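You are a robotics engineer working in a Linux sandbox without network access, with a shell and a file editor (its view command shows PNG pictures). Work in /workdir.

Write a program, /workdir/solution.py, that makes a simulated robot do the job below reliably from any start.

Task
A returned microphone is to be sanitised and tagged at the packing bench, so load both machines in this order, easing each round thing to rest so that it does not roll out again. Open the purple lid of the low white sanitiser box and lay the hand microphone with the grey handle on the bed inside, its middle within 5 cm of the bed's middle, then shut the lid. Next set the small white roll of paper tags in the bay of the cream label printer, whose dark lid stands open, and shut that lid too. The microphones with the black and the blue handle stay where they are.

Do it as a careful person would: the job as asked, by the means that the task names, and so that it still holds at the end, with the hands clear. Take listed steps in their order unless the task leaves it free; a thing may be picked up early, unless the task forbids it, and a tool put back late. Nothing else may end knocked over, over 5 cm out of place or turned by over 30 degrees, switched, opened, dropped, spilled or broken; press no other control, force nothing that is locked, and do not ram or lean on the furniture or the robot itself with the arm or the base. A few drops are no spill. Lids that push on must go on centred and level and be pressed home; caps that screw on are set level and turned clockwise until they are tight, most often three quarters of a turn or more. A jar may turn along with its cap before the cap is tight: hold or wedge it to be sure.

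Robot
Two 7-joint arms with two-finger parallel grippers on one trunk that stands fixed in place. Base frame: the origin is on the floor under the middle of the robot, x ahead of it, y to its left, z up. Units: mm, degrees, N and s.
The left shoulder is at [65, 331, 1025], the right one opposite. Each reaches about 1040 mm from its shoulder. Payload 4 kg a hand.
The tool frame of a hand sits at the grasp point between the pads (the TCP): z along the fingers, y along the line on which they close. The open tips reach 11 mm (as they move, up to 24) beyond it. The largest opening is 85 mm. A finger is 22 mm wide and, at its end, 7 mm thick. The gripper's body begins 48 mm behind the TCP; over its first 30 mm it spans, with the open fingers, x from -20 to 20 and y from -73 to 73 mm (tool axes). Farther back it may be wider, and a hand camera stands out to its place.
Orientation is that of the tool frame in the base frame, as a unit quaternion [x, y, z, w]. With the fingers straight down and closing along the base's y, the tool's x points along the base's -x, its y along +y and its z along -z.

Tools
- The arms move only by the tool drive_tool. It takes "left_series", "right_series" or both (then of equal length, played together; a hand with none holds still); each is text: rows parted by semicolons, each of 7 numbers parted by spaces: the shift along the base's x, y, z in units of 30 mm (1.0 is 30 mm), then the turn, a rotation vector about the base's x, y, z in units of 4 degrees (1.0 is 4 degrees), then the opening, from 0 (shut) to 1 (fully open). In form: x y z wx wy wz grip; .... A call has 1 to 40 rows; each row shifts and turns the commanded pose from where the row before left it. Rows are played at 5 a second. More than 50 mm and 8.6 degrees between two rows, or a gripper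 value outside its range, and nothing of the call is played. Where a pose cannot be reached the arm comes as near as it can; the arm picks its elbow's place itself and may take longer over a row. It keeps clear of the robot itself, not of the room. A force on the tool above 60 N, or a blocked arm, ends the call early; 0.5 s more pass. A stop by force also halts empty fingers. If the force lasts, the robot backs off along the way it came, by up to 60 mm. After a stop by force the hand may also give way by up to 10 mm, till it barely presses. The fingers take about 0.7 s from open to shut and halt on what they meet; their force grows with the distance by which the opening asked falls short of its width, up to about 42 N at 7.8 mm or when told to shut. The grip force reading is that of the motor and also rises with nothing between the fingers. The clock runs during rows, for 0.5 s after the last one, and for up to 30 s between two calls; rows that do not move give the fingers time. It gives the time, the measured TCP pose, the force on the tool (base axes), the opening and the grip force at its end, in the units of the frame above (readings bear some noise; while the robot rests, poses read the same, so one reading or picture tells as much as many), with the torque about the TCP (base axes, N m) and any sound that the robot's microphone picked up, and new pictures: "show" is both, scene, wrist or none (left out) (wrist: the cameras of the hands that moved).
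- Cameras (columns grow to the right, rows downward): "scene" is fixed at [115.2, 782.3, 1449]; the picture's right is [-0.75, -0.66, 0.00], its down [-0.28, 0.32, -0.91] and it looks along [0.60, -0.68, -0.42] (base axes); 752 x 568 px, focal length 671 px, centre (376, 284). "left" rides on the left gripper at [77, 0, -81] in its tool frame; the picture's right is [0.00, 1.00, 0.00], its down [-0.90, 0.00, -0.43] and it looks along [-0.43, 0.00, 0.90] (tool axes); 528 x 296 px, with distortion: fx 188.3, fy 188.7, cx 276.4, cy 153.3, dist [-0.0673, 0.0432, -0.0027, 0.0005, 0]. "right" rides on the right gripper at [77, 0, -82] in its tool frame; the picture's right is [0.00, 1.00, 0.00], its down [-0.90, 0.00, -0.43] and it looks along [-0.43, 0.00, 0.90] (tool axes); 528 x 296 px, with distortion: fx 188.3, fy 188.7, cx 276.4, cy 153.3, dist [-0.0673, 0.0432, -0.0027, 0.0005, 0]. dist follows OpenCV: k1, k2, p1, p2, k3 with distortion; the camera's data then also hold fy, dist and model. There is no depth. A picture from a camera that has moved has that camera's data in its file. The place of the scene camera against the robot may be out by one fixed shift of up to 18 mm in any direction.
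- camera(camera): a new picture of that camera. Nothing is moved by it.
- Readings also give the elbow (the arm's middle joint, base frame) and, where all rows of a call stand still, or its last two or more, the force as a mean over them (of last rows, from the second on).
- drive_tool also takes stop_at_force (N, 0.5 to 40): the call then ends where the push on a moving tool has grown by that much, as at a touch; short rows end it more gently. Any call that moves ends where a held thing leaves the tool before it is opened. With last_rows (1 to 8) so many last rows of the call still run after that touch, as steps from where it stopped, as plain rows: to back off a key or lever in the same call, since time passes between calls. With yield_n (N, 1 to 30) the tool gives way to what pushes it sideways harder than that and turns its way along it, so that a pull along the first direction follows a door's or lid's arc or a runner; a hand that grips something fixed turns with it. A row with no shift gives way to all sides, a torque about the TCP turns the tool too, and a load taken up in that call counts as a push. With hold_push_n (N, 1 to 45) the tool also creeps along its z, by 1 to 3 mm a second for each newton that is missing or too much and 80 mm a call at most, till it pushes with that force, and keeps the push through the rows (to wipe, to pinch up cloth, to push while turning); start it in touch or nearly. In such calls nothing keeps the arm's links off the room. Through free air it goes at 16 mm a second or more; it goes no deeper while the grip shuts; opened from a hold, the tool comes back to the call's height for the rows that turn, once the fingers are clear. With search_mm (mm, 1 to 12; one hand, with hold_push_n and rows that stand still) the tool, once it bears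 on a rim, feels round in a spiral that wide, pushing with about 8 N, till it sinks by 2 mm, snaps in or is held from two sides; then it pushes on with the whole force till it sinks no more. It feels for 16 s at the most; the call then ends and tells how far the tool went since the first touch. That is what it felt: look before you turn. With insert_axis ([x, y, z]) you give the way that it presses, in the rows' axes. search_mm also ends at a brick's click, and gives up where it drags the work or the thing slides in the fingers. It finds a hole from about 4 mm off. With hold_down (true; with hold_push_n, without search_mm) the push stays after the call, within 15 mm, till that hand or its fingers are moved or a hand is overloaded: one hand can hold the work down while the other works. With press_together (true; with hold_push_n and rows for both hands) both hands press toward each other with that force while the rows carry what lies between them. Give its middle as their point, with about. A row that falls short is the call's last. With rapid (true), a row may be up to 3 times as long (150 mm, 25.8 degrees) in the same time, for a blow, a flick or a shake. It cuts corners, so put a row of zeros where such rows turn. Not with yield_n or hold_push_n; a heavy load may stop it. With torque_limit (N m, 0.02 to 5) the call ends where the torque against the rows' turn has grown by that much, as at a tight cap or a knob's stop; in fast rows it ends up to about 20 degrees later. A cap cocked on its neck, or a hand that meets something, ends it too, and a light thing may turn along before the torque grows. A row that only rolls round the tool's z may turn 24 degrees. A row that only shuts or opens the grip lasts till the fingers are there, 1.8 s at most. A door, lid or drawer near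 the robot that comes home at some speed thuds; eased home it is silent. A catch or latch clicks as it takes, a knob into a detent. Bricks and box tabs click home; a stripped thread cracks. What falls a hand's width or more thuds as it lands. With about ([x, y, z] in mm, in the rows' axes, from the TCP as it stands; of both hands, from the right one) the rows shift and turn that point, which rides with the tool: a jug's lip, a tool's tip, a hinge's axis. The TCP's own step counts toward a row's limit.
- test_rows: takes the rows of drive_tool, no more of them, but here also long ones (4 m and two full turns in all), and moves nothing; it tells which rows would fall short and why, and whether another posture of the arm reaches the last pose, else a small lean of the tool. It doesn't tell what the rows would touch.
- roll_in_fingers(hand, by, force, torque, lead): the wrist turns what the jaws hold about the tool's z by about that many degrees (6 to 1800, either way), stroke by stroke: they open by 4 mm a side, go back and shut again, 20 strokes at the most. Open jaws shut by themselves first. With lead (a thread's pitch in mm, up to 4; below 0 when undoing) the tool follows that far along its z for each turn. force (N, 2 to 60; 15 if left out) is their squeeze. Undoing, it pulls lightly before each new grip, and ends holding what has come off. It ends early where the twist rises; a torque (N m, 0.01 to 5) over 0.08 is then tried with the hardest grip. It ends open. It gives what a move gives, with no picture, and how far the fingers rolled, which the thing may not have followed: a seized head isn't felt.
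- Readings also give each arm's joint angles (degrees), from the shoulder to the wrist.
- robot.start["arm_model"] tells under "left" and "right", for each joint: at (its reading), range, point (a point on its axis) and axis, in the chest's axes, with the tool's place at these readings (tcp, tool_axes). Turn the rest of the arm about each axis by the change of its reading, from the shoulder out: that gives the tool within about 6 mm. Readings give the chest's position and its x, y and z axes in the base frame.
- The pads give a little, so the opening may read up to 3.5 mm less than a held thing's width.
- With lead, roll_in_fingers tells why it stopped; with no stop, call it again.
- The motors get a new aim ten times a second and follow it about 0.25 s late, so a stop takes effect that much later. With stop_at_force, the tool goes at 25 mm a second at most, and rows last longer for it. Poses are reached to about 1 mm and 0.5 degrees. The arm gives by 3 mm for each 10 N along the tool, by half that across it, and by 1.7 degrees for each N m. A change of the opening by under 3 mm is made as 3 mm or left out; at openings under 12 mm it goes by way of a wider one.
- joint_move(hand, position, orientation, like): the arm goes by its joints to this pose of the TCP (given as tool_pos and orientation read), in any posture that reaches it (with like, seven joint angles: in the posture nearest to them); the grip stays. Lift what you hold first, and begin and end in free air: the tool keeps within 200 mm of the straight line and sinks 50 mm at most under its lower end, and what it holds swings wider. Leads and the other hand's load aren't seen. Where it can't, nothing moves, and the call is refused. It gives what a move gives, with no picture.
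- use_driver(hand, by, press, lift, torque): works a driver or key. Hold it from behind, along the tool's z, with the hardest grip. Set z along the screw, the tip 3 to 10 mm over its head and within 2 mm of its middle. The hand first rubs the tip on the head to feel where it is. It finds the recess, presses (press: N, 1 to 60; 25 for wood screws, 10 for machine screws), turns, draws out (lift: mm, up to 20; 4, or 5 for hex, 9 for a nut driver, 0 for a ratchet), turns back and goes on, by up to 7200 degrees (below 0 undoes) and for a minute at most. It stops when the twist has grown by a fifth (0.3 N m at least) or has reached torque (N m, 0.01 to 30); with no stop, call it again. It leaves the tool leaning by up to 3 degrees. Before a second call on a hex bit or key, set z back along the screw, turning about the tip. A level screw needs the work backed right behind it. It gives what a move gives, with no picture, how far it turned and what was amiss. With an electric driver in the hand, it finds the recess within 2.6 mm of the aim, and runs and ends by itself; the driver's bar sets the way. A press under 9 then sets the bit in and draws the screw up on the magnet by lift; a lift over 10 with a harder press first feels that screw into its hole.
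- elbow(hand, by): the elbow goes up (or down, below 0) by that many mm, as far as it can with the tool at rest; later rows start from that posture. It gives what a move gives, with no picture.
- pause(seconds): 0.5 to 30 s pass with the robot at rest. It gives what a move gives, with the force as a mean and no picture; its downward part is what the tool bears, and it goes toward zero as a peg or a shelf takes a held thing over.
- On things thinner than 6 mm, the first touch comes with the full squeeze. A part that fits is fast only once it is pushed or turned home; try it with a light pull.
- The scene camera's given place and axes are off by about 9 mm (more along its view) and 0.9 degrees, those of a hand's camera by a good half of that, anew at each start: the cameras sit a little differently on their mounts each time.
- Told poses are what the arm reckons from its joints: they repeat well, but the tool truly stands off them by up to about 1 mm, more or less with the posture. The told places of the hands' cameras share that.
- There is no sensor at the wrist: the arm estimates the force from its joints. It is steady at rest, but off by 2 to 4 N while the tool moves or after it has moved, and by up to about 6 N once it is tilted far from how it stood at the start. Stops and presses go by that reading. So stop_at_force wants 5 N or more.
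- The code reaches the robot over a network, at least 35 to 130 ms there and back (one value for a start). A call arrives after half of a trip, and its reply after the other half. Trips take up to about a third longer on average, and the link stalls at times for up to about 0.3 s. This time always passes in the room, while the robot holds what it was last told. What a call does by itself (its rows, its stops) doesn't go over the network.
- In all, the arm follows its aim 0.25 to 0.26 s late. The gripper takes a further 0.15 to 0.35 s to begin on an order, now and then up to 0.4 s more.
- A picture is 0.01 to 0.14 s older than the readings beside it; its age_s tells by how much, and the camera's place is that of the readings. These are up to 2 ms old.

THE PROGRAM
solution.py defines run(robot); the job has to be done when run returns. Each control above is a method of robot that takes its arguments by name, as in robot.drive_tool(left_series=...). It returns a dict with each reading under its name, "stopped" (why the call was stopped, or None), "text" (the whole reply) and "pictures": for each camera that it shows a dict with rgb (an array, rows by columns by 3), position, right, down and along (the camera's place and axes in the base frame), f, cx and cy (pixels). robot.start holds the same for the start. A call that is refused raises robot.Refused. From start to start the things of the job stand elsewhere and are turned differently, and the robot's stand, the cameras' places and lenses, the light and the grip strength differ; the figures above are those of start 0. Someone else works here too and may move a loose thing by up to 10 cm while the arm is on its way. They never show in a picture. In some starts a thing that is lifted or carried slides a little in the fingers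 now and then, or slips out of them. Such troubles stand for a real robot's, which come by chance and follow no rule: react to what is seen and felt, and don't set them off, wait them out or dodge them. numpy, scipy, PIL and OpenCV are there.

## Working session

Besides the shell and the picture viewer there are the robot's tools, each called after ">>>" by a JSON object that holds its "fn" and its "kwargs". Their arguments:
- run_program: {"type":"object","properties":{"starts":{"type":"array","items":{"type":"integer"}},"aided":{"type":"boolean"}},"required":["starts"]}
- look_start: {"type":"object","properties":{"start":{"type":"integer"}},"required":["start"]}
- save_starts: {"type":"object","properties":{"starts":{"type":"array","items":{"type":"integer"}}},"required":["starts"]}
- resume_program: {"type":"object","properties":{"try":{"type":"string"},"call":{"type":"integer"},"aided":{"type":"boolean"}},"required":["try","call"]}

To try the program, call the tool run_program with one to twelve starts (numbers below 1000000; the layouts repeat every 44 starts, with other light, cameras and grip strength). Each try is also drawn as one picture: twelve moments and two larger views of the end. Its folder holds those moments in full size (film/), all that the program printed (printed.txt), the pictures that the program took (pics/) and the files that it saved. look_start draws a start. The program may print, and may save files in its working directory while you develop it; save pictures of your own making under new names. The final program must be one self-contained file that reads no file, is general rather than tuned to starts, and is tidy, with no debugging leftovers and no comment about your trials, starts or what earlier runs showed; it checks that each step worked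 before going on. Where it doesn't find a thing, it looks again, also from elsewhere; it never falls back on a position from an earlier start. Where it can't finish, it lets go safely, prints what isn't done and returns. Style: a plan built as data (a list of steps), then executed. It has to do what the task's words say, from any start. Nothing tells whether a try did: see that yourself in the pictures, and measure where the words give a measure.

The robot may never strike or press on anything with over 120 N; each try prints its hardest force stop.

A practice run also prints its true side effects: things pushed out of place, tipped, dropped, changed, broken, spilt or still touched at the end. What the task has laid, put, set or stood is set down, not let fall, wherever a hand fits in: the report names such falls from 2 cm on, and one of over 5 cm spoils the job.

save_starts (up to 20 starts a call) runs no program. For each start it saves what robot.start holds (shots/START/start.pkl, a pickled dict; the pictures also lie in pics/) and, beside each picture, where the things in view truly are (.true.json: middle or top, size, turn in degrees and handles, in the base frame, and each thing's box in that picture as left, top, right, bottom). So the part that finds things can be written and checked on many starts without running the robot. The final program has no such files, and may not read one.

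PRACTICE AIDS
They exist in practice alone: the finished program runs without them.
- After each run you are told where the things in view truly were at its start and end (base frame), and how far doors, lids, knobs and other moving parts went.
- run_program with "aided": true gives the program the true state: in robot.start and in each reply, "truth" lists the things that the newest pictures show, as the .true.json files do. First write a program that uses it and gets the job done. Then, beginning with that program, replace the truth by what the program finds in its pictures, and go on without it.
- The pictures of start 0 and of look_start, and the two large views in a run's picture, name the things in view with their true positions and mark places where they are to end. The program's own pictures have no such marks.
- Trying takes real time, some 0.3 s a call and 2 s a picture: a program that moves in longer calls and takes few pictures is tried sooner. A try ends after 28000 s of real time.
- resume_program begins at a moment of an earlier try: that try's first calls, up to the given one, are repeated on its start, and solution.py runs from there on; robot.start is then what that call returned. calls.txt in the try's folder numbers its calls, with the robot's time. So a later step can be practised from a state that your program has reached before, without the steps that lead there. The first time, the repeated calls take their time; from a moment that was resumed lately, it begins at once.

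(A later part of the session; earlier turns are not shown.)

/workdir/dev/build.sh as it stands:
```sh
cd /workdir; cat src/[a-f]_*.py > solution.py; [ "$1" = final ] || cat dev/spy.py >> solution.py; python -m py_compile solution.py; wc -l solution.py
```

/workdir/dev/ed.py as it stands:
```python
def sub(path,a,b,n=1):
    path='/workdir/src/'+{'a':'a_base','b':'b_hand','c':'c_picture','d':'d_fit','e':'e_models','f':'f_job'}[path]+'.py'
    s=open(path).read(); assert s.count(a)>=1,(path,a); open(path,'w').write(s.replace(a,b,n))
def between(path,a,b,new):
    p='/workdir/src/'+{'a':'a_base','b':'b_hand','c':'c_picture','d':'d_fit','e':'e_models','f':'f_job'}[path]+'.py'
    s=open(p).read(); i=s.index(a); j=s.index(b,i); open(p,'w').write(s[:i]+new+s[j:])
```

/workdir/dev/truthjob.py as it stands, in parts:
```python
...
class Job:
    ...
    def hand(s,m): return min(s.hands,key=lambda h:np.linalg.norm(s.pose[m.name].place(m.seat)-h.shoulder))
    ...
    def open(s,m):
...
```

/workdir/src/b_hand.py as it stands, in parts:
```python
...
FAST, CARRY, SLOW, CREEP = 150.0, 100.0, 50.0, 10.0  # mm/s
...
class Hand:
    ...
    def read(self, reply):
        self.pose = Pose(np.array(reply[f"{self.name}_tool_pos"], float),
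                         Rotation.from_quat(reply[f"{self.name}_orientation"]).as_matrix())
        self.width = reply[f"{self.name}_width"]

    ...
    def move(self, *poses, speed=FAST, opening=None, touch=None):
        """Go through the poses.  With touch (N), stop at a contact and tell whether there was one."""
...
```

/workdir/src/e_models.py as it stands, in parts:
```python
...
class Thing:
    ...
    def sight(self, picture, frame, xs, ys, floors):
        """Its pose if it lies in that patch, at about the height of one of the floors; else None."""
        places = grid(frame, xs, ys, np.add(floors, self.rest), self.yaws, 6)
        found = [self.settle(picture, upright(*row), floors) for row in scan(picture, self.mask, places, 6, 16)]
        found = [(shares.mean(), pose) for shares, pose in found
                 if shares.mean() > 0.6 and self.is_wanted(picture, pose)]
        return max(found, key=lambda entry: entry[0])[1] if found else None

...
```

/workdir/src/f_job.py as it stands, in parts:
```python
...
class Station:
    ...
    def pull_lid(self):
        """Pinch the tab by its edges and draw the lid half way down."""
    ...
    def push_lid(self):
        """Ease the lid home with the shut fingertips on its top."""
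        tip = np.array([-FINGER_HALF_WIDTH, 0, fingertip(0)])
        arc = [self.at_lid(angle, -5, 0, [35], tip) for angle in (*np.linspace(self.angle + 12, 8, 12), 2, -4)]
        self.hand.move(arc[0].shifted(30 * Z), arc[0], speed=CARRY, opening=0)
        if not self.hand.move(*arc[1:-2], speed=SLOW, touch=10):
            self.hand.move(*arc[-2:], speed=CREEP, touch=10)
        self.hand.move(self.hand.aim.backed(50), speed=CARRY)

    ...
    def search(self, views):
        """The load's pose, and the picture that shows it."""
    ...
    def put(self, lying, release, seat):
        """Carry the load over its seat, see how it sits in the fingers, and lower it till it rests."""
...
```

```bash
cd /workdir; for s in 89 91 93; do echo == $s; grep -E "^   |stopped|heard|Could" runs/010_start$s/log.txt | sed 's/ j .*el [-0-9 ]*//' | cut -c1-230; done
```

```text
== 89
   spot sanitiser 0.98 940.7 406.5 -0.1 0.1 ERR 0.7 -3.5 -0.1 0.1 cpu 3.2
   spot sanitiser 0.78 942.2 395.0 -1.4 -0.6 ERR 2.2 -15.0 -1.4 -0.6 cpu 3.2
   spot sanitiser 0.61 940.4 407.6 -0.1 0.9 ERR 0.4 -2.4 -0.1 0.9 cpu 0.5
   calibrated 939.9 410.0 -0.2 -0.0 ERR -0.1 -0.0 -0.2 -0.0 mount -0.40 2.32 3.49 0.23 -0.54 0.20
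   measure sanitiser 1.00 940.3 409.1 -0.4 0.2 ERR 0.3 -0.9 -0.4 0.2 cpu 0.6
   measure sanitiser 0.95 939.8 410.3 -0.3 96.2 ERR -0.2 0.3 -0.3 -0.4 cpu 0.5
   sight at 648.2 441.6 902.0 yaw -75 tilt 0 ERR -0.3 -2.8 0.0 yaw -0 true tilt 1 cpu 4.1 | 0.91(648 442 902)q-0.20 h-0.09 0.86(489 431 902)q-0.30 h-0.46 0.65(564 441 902)q-0.57 h0.07 0.56(458 471 914)q0.01 h-0.04
   grip hold 15.0 0.0 12.7 take lean 0 hd 105 cost 1.9 put lean 28 hd 90 cost 4.5 cpu 0.6
   follow 1.00 0.78 moved 2.0 at 649.9 442.6 902.0 yaw -76 tilt 0 ERR -0.9 -1.0 0.0 yaw -1 true tilt 1
   follow 1.00 0.83 moved 0.2 at 650.0 442.7 902.0 yaw -76 tilt 0 ERR -1.0 -0.7 0.0 yaw -1 true tilt 1
   follow 1.00 0.56 moved 0.4 at 881.0 410.4 974.5 yaw -90 tilt 28 ERR -0.4 -1.0 -0.5 yaw 1 true tilt 28
#33 t92 ld load.put p 865.0 393.0 955.4 F -2 -1 -1 w 31.2 38stopped in row 9 (left hand): the force on the tool changed by as much as w 
   sight at 882.2 408.7 942.0 yaw -90 tilt 0 ERR -0.7 -0.8 0.0 yaw 0 true tilt 1 cpu 4.8 | 0.83(882 409 942)q-0.20 h-0.09 0.58(895 444 902)q-0.08 h-0.02 0.49(893 448 902)q0.32 h-1.03 0.45(859 539 902)q-0.16 h0.03
   measure sanitiser 0.92 940.3 409.9 -0.3 96.2 ERR 0.3 -0.1 -0.3 -0.6 cpu 0.6
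   measure sanitiser 0.85 940.1 411.3 -0.2 45.7 ERR 0.1 1.3 -0.2 -0.0 cpu 0.6
#50 t132 ld shut_lid.push_lid p 817.8 410.6 1009.6 F 3 -1 8 w 0.0 28{'heard': 'thud'}
   measure sanitiser 0.97 940.4 409.6 -0.3 0.1 ERR 0.4 -0.4 -0.3 0.1 cpu 0.6
   spot printer 0.98 948.6 -127.1 -0.1 100.5 ERR -1.4 2.9 -0.1 0.5 cpu 2.3
   spot printer 0.96 945.7 -138.8 -0.3 104.5 ERR -4.3 -8.8 -0.3 4.5 cpu 2.9
   spot printer 0.93 948.5 -135.1 -0.5 103.7 ERR -1.5 -5.1 -0.5 3.7 cpu 0.4
   calibrated 950.4 -129.0 0.8 99.4 ERR 0.4 1.0 0.8 -0.6 mount -2.83 0.07 -0.38 0.37 -0.20 -1.31
   measure printer 0.98 950.7 -130.1 0.7 100.1 ERR 0.7 -0.1 0.7 0.1 cpu 0.6
   sight at 578.3 -67.9 895.0 yaw 1 tilt 0 ERR -0.7 -0.9 0.0 yaw 0 true tilt 0 cpu 1.1 | 1.00(578 -68 895) 0.38(614 95 957) 0.31(621 124 895) 0.31(626 78 895)
   grip hold -5.6 -3.2 15.2 take lean 38 hd 30 cost 3.9 put lean 38 hd 10 cost 3.9 cpu 0.1
   follow 0.96 1.00 1.00 moved 1.5 at 579.8 -68.3 895.0 yaw 1 tilt 0 ERR 0.7 -1.3 -0.0 yaw 0 true tilt 0
   follow 1.00 1.00 1.00 moved 1.3 at 581.0 -68.0 895.0 yaw 1 tilt 0 ERR 2.0 -1.0 -0.0 yaw 0 true tilt 0
   follow 0.88 1.00 1.00 moved 3.2 at 903.9 -132.4 988.2 yaw -19 tilt 1 ERR 2.3 -0.7 -0.8 yaw 0 true tilt 1
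#79 t186 rd load.put p 892.5 -129.6 973.7 F 0 2 2 w 61.6 38stopped in row 9 (right hand): the force on the tool changed by as much as  
   sight at 899.6 -129.1 957.0 yaw 1 tilt 0 ERR 0.6 -0.2 0.0 yaw 0 true tilt 0 cpu 1.2 | 0.96(900 -129 957) 0.33(803 -394 884) 0.31(918 80 957) 0.29(905 -129 895)
   measure printer 0.92 950.7 -129.5 0.8 100.2 ERR 0.7 0.5 0.8 0.2 cpu 0.7
#89 t204 rd shut_lid.pull_lid p 897.7 -130.9 1064.5 F -1 2 1 w 38.4 0stopped in row 12 (right hand): the held thing left the tool; the commanded 
   measure printer 0.92 950.2 -128.0 0.9 42.0 ERR 0.2 2.0 0.9 0.1 cpu 0.6
#96 t220 rd shut_lid.push_lid p 849.2 -128.9 1010.9 F 1 1 6 w 0.0 28{'heard': 'thud'}
   measure printer 1.00 950.8 -129.2 0.8 0.1 ERR 0.8 0.8 0.8 0.1 cpu 0.6
== 91
   spot sanitiser 0.70 972.2 -388.2 -46.2 1.7 ERR 17.2 -14.2 -1.2 1.7 cpu 3.1
   spot sanitiser 0.97 949.6 -368.7 -45.5 0.3 ERR -5.4 5.3 -0.5 0.3 cpu 2.9
   spot sanitiser 0.74 954.6 -367.5 -45.3 -0.2 ERR -0.4 6.5 -0.3 -0.2 cpu 0.4
   calibrated 956.0 -372.6 -44.9 -0.3 ERR 1.0 1.4 0.1 -0.3 mount 1.55 -2.72 2.29 0.24 0.30 -0.45
   measure sanitiser 0.86 956.4 -372.2 -44.9 -0.3 ERR 1.4 1.8 0.1 -0.3 cpu 0.5
   measure sanitiser 0.84 956.2 -372.2 -44.9 96.4 ERR 1.2 1.8 0.1 -0.6 cpu 0.5
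   sight at 746.1 -161.3 902.0 yaw 32 tilt 0 ERR 1.5 2.2 -0.0 yaw -0 true tilt 1 cpu 3.8 | 0.94(709 -82 902)q-0.48 h-0.03 0.92(746 -161 902)q-0.18 h-0.09 0.91(652 -40 902)q-0.29 h-0.45 0.43(710 -81 930)q-0.57 h0.05
   grip hold -4.7 -0.9 12.4 take lean 32 hd 74 cost 3.5 put lean 37 hd 102 cost 4.9 cpu 0.6
   follow 1.00 0.80 moved 1.7 at 747.0 -162.8 902.0 yaw 33 tilt 0 ERR 1.5 0.5 0.0 yaw 1 true tilt 1
   follow 1.00 0.95 moved 0.3 at 747.2 -163.1 902.0 yaw 33 tilt 0 ERR 1.5 0.1 0.0 yaw 1 true tilt 1
   follow 1.00 0.72 moved 5.3 at 912.6 -327.3 980.3 yaw 44 tilt 25 ERR 1.6 0.8 4.3 yaw -1 true tilt 27
#33 t87 rd load.put p 901.9 -325.9 953.0 F 0 -3 1 w 29.9 32stopped in row 6 (right hand): the force on the tool changed by as much as  
   sight at 912.3 -328.7 942.0 yaw 40 tilt 0 ERR 1.6 3.0 0.0 yaw -1 true tilt 1 cpu 4.6 | 0.84(912 -329 942)q-0.16 h-0.09 0.53(907 -423 885)q-0.31 h-0.31 0.48(937 -392 902)q0.28 h0.07 0.47(893 -362 902)q0.26 h-1.06
   measure sanitiser 0.86 956.3 -371.8 -44.9 96.7 ERR 1.3 2.2 0.1 -0.5 cpu 0.7
   measure sanitiser 0.82 956.8 -371.9 -44.7 46.3 ERR 0.8 2.1 -0.1 -0.1 cpu 0.6
#50 t128 rd shut_lid.push_lid p 868.3 -288.3 1009.8 F 3 -2 6 w 0.0 24{'heard': 'thud'}
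   measure sanitiser 0.94 957.2 -372.1 -44.7 -0.1 ERR 1.2 1.9 -0.1 -0.1 cpu 0.6
   spot printer 0.36 1057.7 -74.0 27.9 99.9 ERR 477.7 689.0 72.9 -0.1 cpu 2.6
   spot printer 0.80 584.3 -762.2 -44.8 101.3 ERR 4.3 0.8 0.2 1.3 cpu 2.6
   spot printer 0.97 582.7 -761.9 -44.8 99.5 ERR 2.7 1.1 0.2 -0.5 cpu 0.4
   calibrated 582.6 -761.6 -44.5 99.6 ERR 2.6 1.4 0.5 -0.4 mount 2.99 -3.73 2.22 -0.00 0.07 -0.82
   measure printer 0.94 582.8 -761.8 -44.4 99.7 ERR 2.8 1.2 0.6 -0.3 cpu 0.6
   sight at 309.9 -536.1 895.0 yaw -44 tilt 0 ERR 0.0 2.6 0.0 yaw 0 true tilt 0 cpu 1.2 | 1.00(310 -536 895) 0.39(504 -366 957) 0.31(501 -385 895) 0.30(544 -329 895)
   grip hold -2.0 3.5 15.3 take lean 26 hd -60 cost 3.9 put lean 26 hd 0 cost 2.7 cpu 0.1
   follow 0.00 0.00 0.20 moved 3.2 None true [([387.0, -490.0, 895.0], -100.0, 0)]
Could not set the tag roll in the bay: the tag roll is no longer where it was seen.
   sight at 389.1 -487.1 895.0 yaw -44 tilt 0 ERR -0.6 2.1 0.0 yaw 0 true tilt 0 cpu 1.2 | 0.98(389 -487 895) 0.98(382 -487 913) 0.36(500 -384 895) 0.35(544 -330 895)
   grip hold -3.5 2.0 15.3 take lean 26 hd -30 cost 3.6 put lean 26 hd 0 cost 2.7 cpu 0.1
   follow 1.00 1.00 1.00 moved 1.0 at 389.3 -488.0 895.0 yaw -44 tilt 0 ERR 0.2 1.6 -0.0 yaw 0 true tilt 0
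   follow 1.00 1.00 1.00 moved 0.8 at 388.9 -488.8 895.0 yaw -44 tilt 0 ERR 0.5 0.8 -0.0 yaw 0 true tilt 0
   follow 0.90 1.00 1.00 moved 1.4 at 549.2 -729.1 990.3 yaw -15 tilt 3 ERR 2.4 -0.5 0.3 yaw 0 true tilt 0
#90 t201 rd load.put p 543.4 -722.7 974.0 F -0 -1 2 w 61.6 32stopped in row 9 (right hand): the force on the tool changed by as much as  
   sight at 546.6 -724.3 957.0 yaw -44 tilt 0 ERR -0.0 2.3 0.0 yaw 0 true tilt 0 cpu 1.4 | 0.95(547 -724 957) 0.33(291 -842 884) 0.27(483 -622 957) 0.25(662 -579 957)
   measure printer 0.87 583.2 -761.7 -44.4 99.8 ERR 3.2 1.3 0.6 -0.2 cpu 0.6
   measure printer 0.80 583.1 -761.4 -44.3 45.6 ERR 3.1 1.6 0.7 0.2 cpu 0.5
#107 t234 rd shut_lid.push_lid p 513.1 -689.8 1011.9 F 0 -3 3 w 0.0 22stopped in row 12 (right hand): the force on the tool changed by as much as {'heard': 'thud'}
   measure printer 0.98 583.0 -761.5 -44.3 -0.2 ERR 3.0 1.5 0.7 -0.2 cpu 0.6
== 93
   spot sanitiser 0.38 780.8 589.9 45.3 -1.5 ERR 370.8 -329.1 0.3 -1.5 cpu 3.5
   spot sanitiser 0.40 979.0 -356.4 -45.8 -1.1 ERR 569.0 -1275.4 -90.8 -1.1 cpu 2.9
   spot sanitiser 0.92 410.2 925.5 45.2 0.4 ERR 0.2 6.5 0.2 0.4 cpu 2.6
   spot sanitiser 0.34 56.3 -1103.6 -137.3 0.7 ERR -353.7 -2022.6 -182.3 0.7 cpu 2.7
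   spot sanitiser 0.79 409.4 924.5 45.1 0.1 ERR -0.6 5.5 0.1 0.1 cpu 0.3
   calibrated 408.3 922.0 45.2 0.5 ERR -1.7 3.0 0.2 0.5 mount 1.63 -1.97 -1.29 -0.62 -0.08 0.09
   measure sanitiser 0.96 409.4 922.5 45.1 0.2 ERR -0.6 3.5 0.1 0.2 cpu 0.5
   measure sanitiser 0.90 408.9 922.5 45.1 97.6 ERR -1.1 3.5 0.1 -1.1 cpu 0.5
   sight at 224.4 688.3 902.0 yaw -43 tilt 0 ERR -3.5 -0.0 -0.0 yaw 1 true tilt 1 cpu 3.8 | 0.98(76 618 902)q-0.30 h-0.45 0.96(118 674 902)q-0.50 h-0.03 0.87(224 688 902)q-0.20 h-0.09 0.47(371 568 942)q-0.25 h0.02
   grip hold 15.0 0.0 8.7 take lean 0 hd 92 cost 1.5 put lean 12 hd 90 cost 2.7 cpu 0.6
   follow 1.00 0.73 moved 0.8 at 225.0 687.7 902.0 yaw -44 tilt 0 ERR -2.6 -0.1 0.0 yaw 0 true tilt 1
   follow 1.00 0.81 moved 0.5 at 225.4 687.5 902.0 yaw -44 tilt 0 ERR -2.2 -0.0 -0.0 yaw 0 true tilt 1
   follow 1.00 0.20 moved 1.1 at 367.4 879.7 976.0 yaw -44 tilt 12 ERR -3.1 -0.6 -0.0 yaw 1 true tilt 13
#37 t94 ld load.put p 372.7 864.9 950.5 F -1 0 -0 w 31.2 35stopped in row 8 (left hand): the force on the tool changed by as much as w 
   sight at 368.2 879.8 942.0 yaw -45 tilt 0 ERR -1.8 -0.7 0.0 yaw 0 true tilt 1 cpu 4.6 | 0.93(368 880 942)q-0.19 h-0.09 0.54(402 926 902)q0.29 h0.18 0.50(384 876 902)q-0.14 h-0.09 0.43(368 899 902)q-0.11 h-0.10
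   measure sanitiser 0.87 410.5 920.6 45.1 98.5 ERR 0.5 1.6 0.1 -0.3 cpu 0.6
   measure sanitiser 0.76 410.3 921.1 45.1 45.8 ERR 0.3 2.1 0.1 0.1 cpu 0.7
#54 t135 ld shut_lid.push_lid p 325.2 835.9 1009.4 F -0 1 1 w 0.0 25stopped in row 14 (left hand): the force on the tool changed by as much as  {'heard': 'thud'}
   measure sanitiser 0.94 410.4 921.4 45.1 -0.1 ERR 0.4 2.4 0.1 -0.1 cpu 0.6
   spot printer 0.98 796.4 545.1 44.7 105.8 ERR -2.6 1.1 -0.3 5.8 cpu 2.5
   spot printer 0.37 976.2 -315.6 -49.2 100.0 ERR 177.2 -859.6 -94.2 0.0 cpu 2.4
   spot printer 0.80 796.5 548.7 45.4 103.4 ERR -2.5 4.7 0.4 3.4 cpu 0.4
   calibrated 796.1 548.1 45.5 100.6 ERR -2.9 4.1 0.5 0.6 mount 1.51 0.89 -3.30 -0.31 0.00 0.10
   measure printer 0.72 795.3 547.5 45.3 109.6 ERR -3.7 3.5 0.3 9.6 cpu 0.8
   sight at 427.8 347.9 895.0 yaw 45 tilt 0 ERR -0.1 2.9 0.0 yaw 0 true tilt 0 cpu 1.1 | 1.00(428 348 895) 0.95(435 342 916) 0.40(419 466 895) 0.36(385 494 895)
   grip hold -4.1 0.0 15.3 take lean 26 hd 0 cost 3.5 put lean 26 hd -50 cost 3.1 cpu 0.1
   follow 1.00 1.00 1.00 moved 1.0 at 427.0 348.4 895.0 yaw 45 tilt 0 ERR -0.4 3.9 -0.0 yaw 0 true tilt 0
   follow 0.97 1.00 1.00 moved 0.4 at 427.4 348.5 895.0 yaw 45 tilt 0 ERR -0.0 3.6 -0.0 yaw 0 true tilt 0
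   follow 0.65 1.00 1.00 moved 2.3 at 759.4 515.4 988.4 yaw -5 tilt 1 ERR -3.0 4.2 -0.6 yaw 0 true tilt 1
#83 t190 ld load.put p 758.7 511.3 974.0 F 0 -1 3 w 61.6 34stopped in row 8 (left hand): the force on the tool changed by as much as w 
   sight at 759.2 511.1 957.0 yaw 45 tilt 0 ERR -0.5 4.9 0.0 yaw 0 true tilt 0 cpu 1.1 | 0.95(759 511 957) 0.34(869 264 895) 0.32(774 529 912) 0.30(579 689 895)
   measure printer 0.76 794.7 548.5 45.5 109.9 ERR -4.3 4.5 0.5 9.9 cpu 0.8
   measure printer 0.92 794.7 548.7 45.5 46.5 ERR -4.3 4.7 0.5 -1.0 cpu 0.6
#100 t221 ld shut_lid.push_lid p 723.1 474.7 1007.1 F 0 2 4 w 0.0 25{'heard': 'thud'}
   measure printer 0.91 795.0 548.6 45.5 -0.9 ERR -4.0 4.6 0.5 -0.9 cpu 0.7
```

View /workdir/runs/010_start91/film.png

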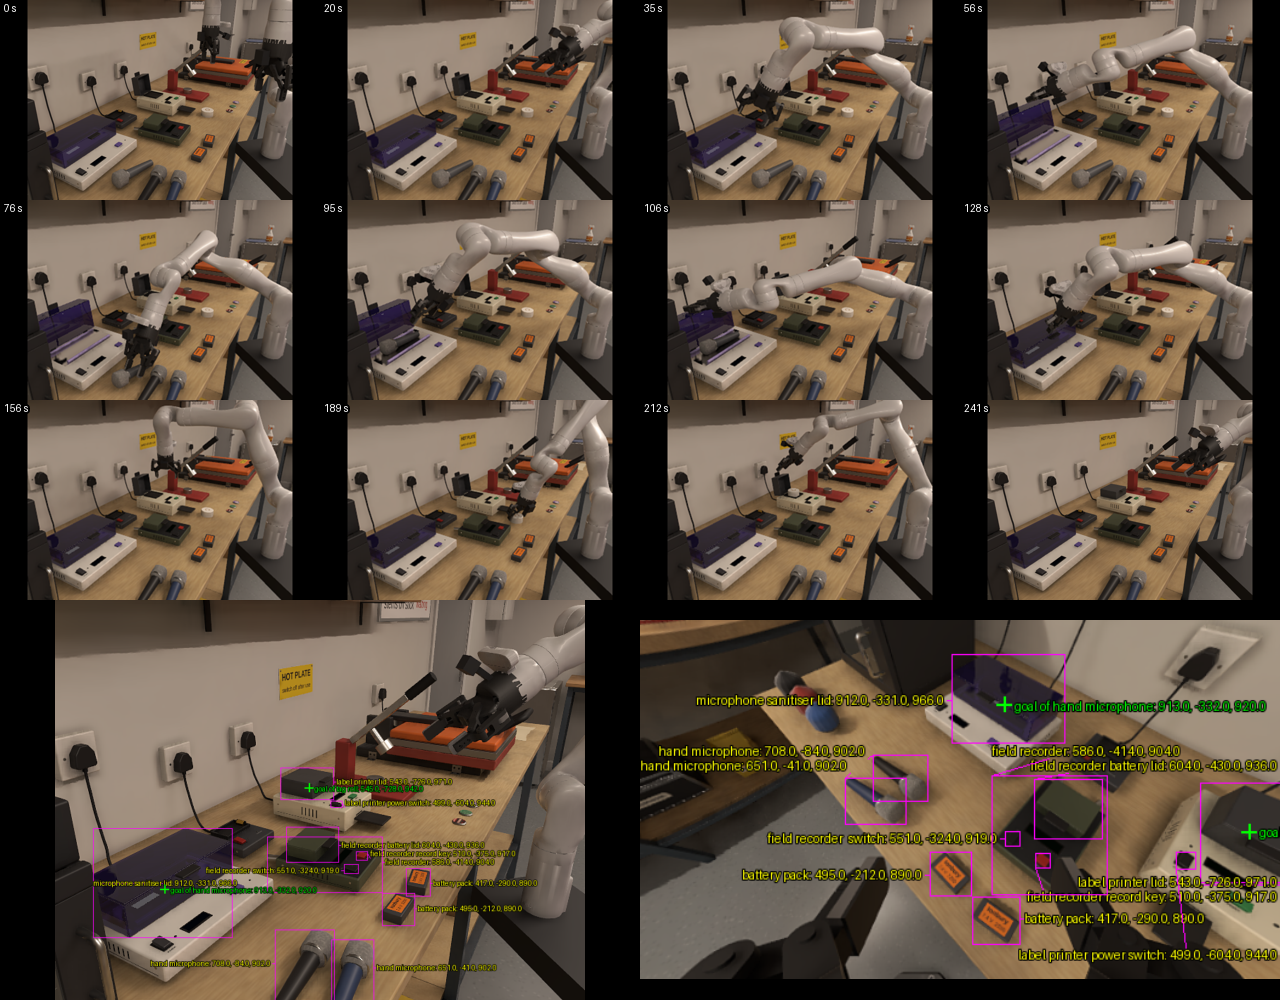

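```bash
cd /workdir; python - <<'E'
exec(open('dev/ed.py').read())
sub('f','self.hand.move(*arc[-2:], speed=CREEP, touch=10)','self.hand.move(*arc[-2:], speed=CREEP / 3, touch=10)')
sub('e','shares.mean() > 0.6 and','shares.mean() > 0.67 and')
E
sh dev/build.sh
cat > dev/sum.py <<'E'
import sys,glob,re
for r in sorted(glob.glob('/workdir/runs/'+sys.argv[1]+'*'),key=lambda r:int(r.split('start')[-1])):
    L=open(r+'/log.txt').read().split('\n'); out=[]
    ms=[float(l.split()[2]) for l in L if l.startswith('   measure')]
    ae=[abs(float(l.split('ERR')[1].split()[3])) for l in L if l.startswith('   measure') and 'ERR' in l]
    for i,l in enumerate(L):
        if l.startswith('   sight'):
            c=re.findall(r'(\d\.\d\d)\(([^)]*)\)(\S* ?h?-?\d?\.?\d*)',l.split('|')[1])
            if 'None' in l.split('|')[0]: out.append('S:none/'+c[0][0])
            else:
                at=[float(x) for x in l.split()[2:5]]
                mine=[x for x in c if sum(abs(float(a)-b) for a,b in zip(x[1].split(),at))<4]
                e=l.split('ERR')[1].split()[:3] if 'ERR' in l else []
                out.append('S:'+(mine[0][0] if mine else '?')+('e%.0f'%sum(float(x)**2 for x in e)**.5 if e else ''))
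        elif l.startswith('   follow'):
            w=l.split(); m=w.index('moved'); s=max(map(float,w[1:m]))
            if s<.85 or float(w[m+1])>4: out.append(f'f:{s:.2f}m{float(w[m+1]):.0f}')
        elif l.startswith('Could'): out.append('['+l.split(': ',1)[1][:48]+']')
        elif l.startswith(('Not done','CRASH','Both')): out.append(l[:4].upper())
        elif 'heard' in l: out.append(l.split()[3].split('.')[-1][:4]+':'+l.split("'heard': ")[1][1:-2])
        elif 'stopped' in l and not re.search(r'load.put.*as much|pull_lid.*left the|push_lid.*as much',l): out.append('STOP:'+l.split()[3].split('.')[-1])
    n=lambda k:sum(k in l and 'w 0.0' not in l and 'pic' not in l for l in L)
    print(r.split('start')[-1],f'meas{len(ms)} min{min(ms+[1]):.2f} ang{max(ae+[0]):.0f}',' '.join(out))
E
python dev/sum.py 010
```

```text
1033 solution.py
89 meas9 min0.85 ang1 S:0.91e3 S:0.83e1 push:thud S:1.00e1 S:0.96e1 push:thud BOTH
91 meas9 min0.80 ang1 S:0.92e3 f:1.00m5 S:0.84e3 push:thud S:1.00e3 f:0.20m3 [the tag roll is no longer where it was seen.] S:0.98e2 S:0.95e2 push:thud BOTH
93 meas9 min0.72 ang10 S:0.87e4 S:0.93e2 push:thud S:1.00e3 S:0.95e5 push:thud BOTH
```

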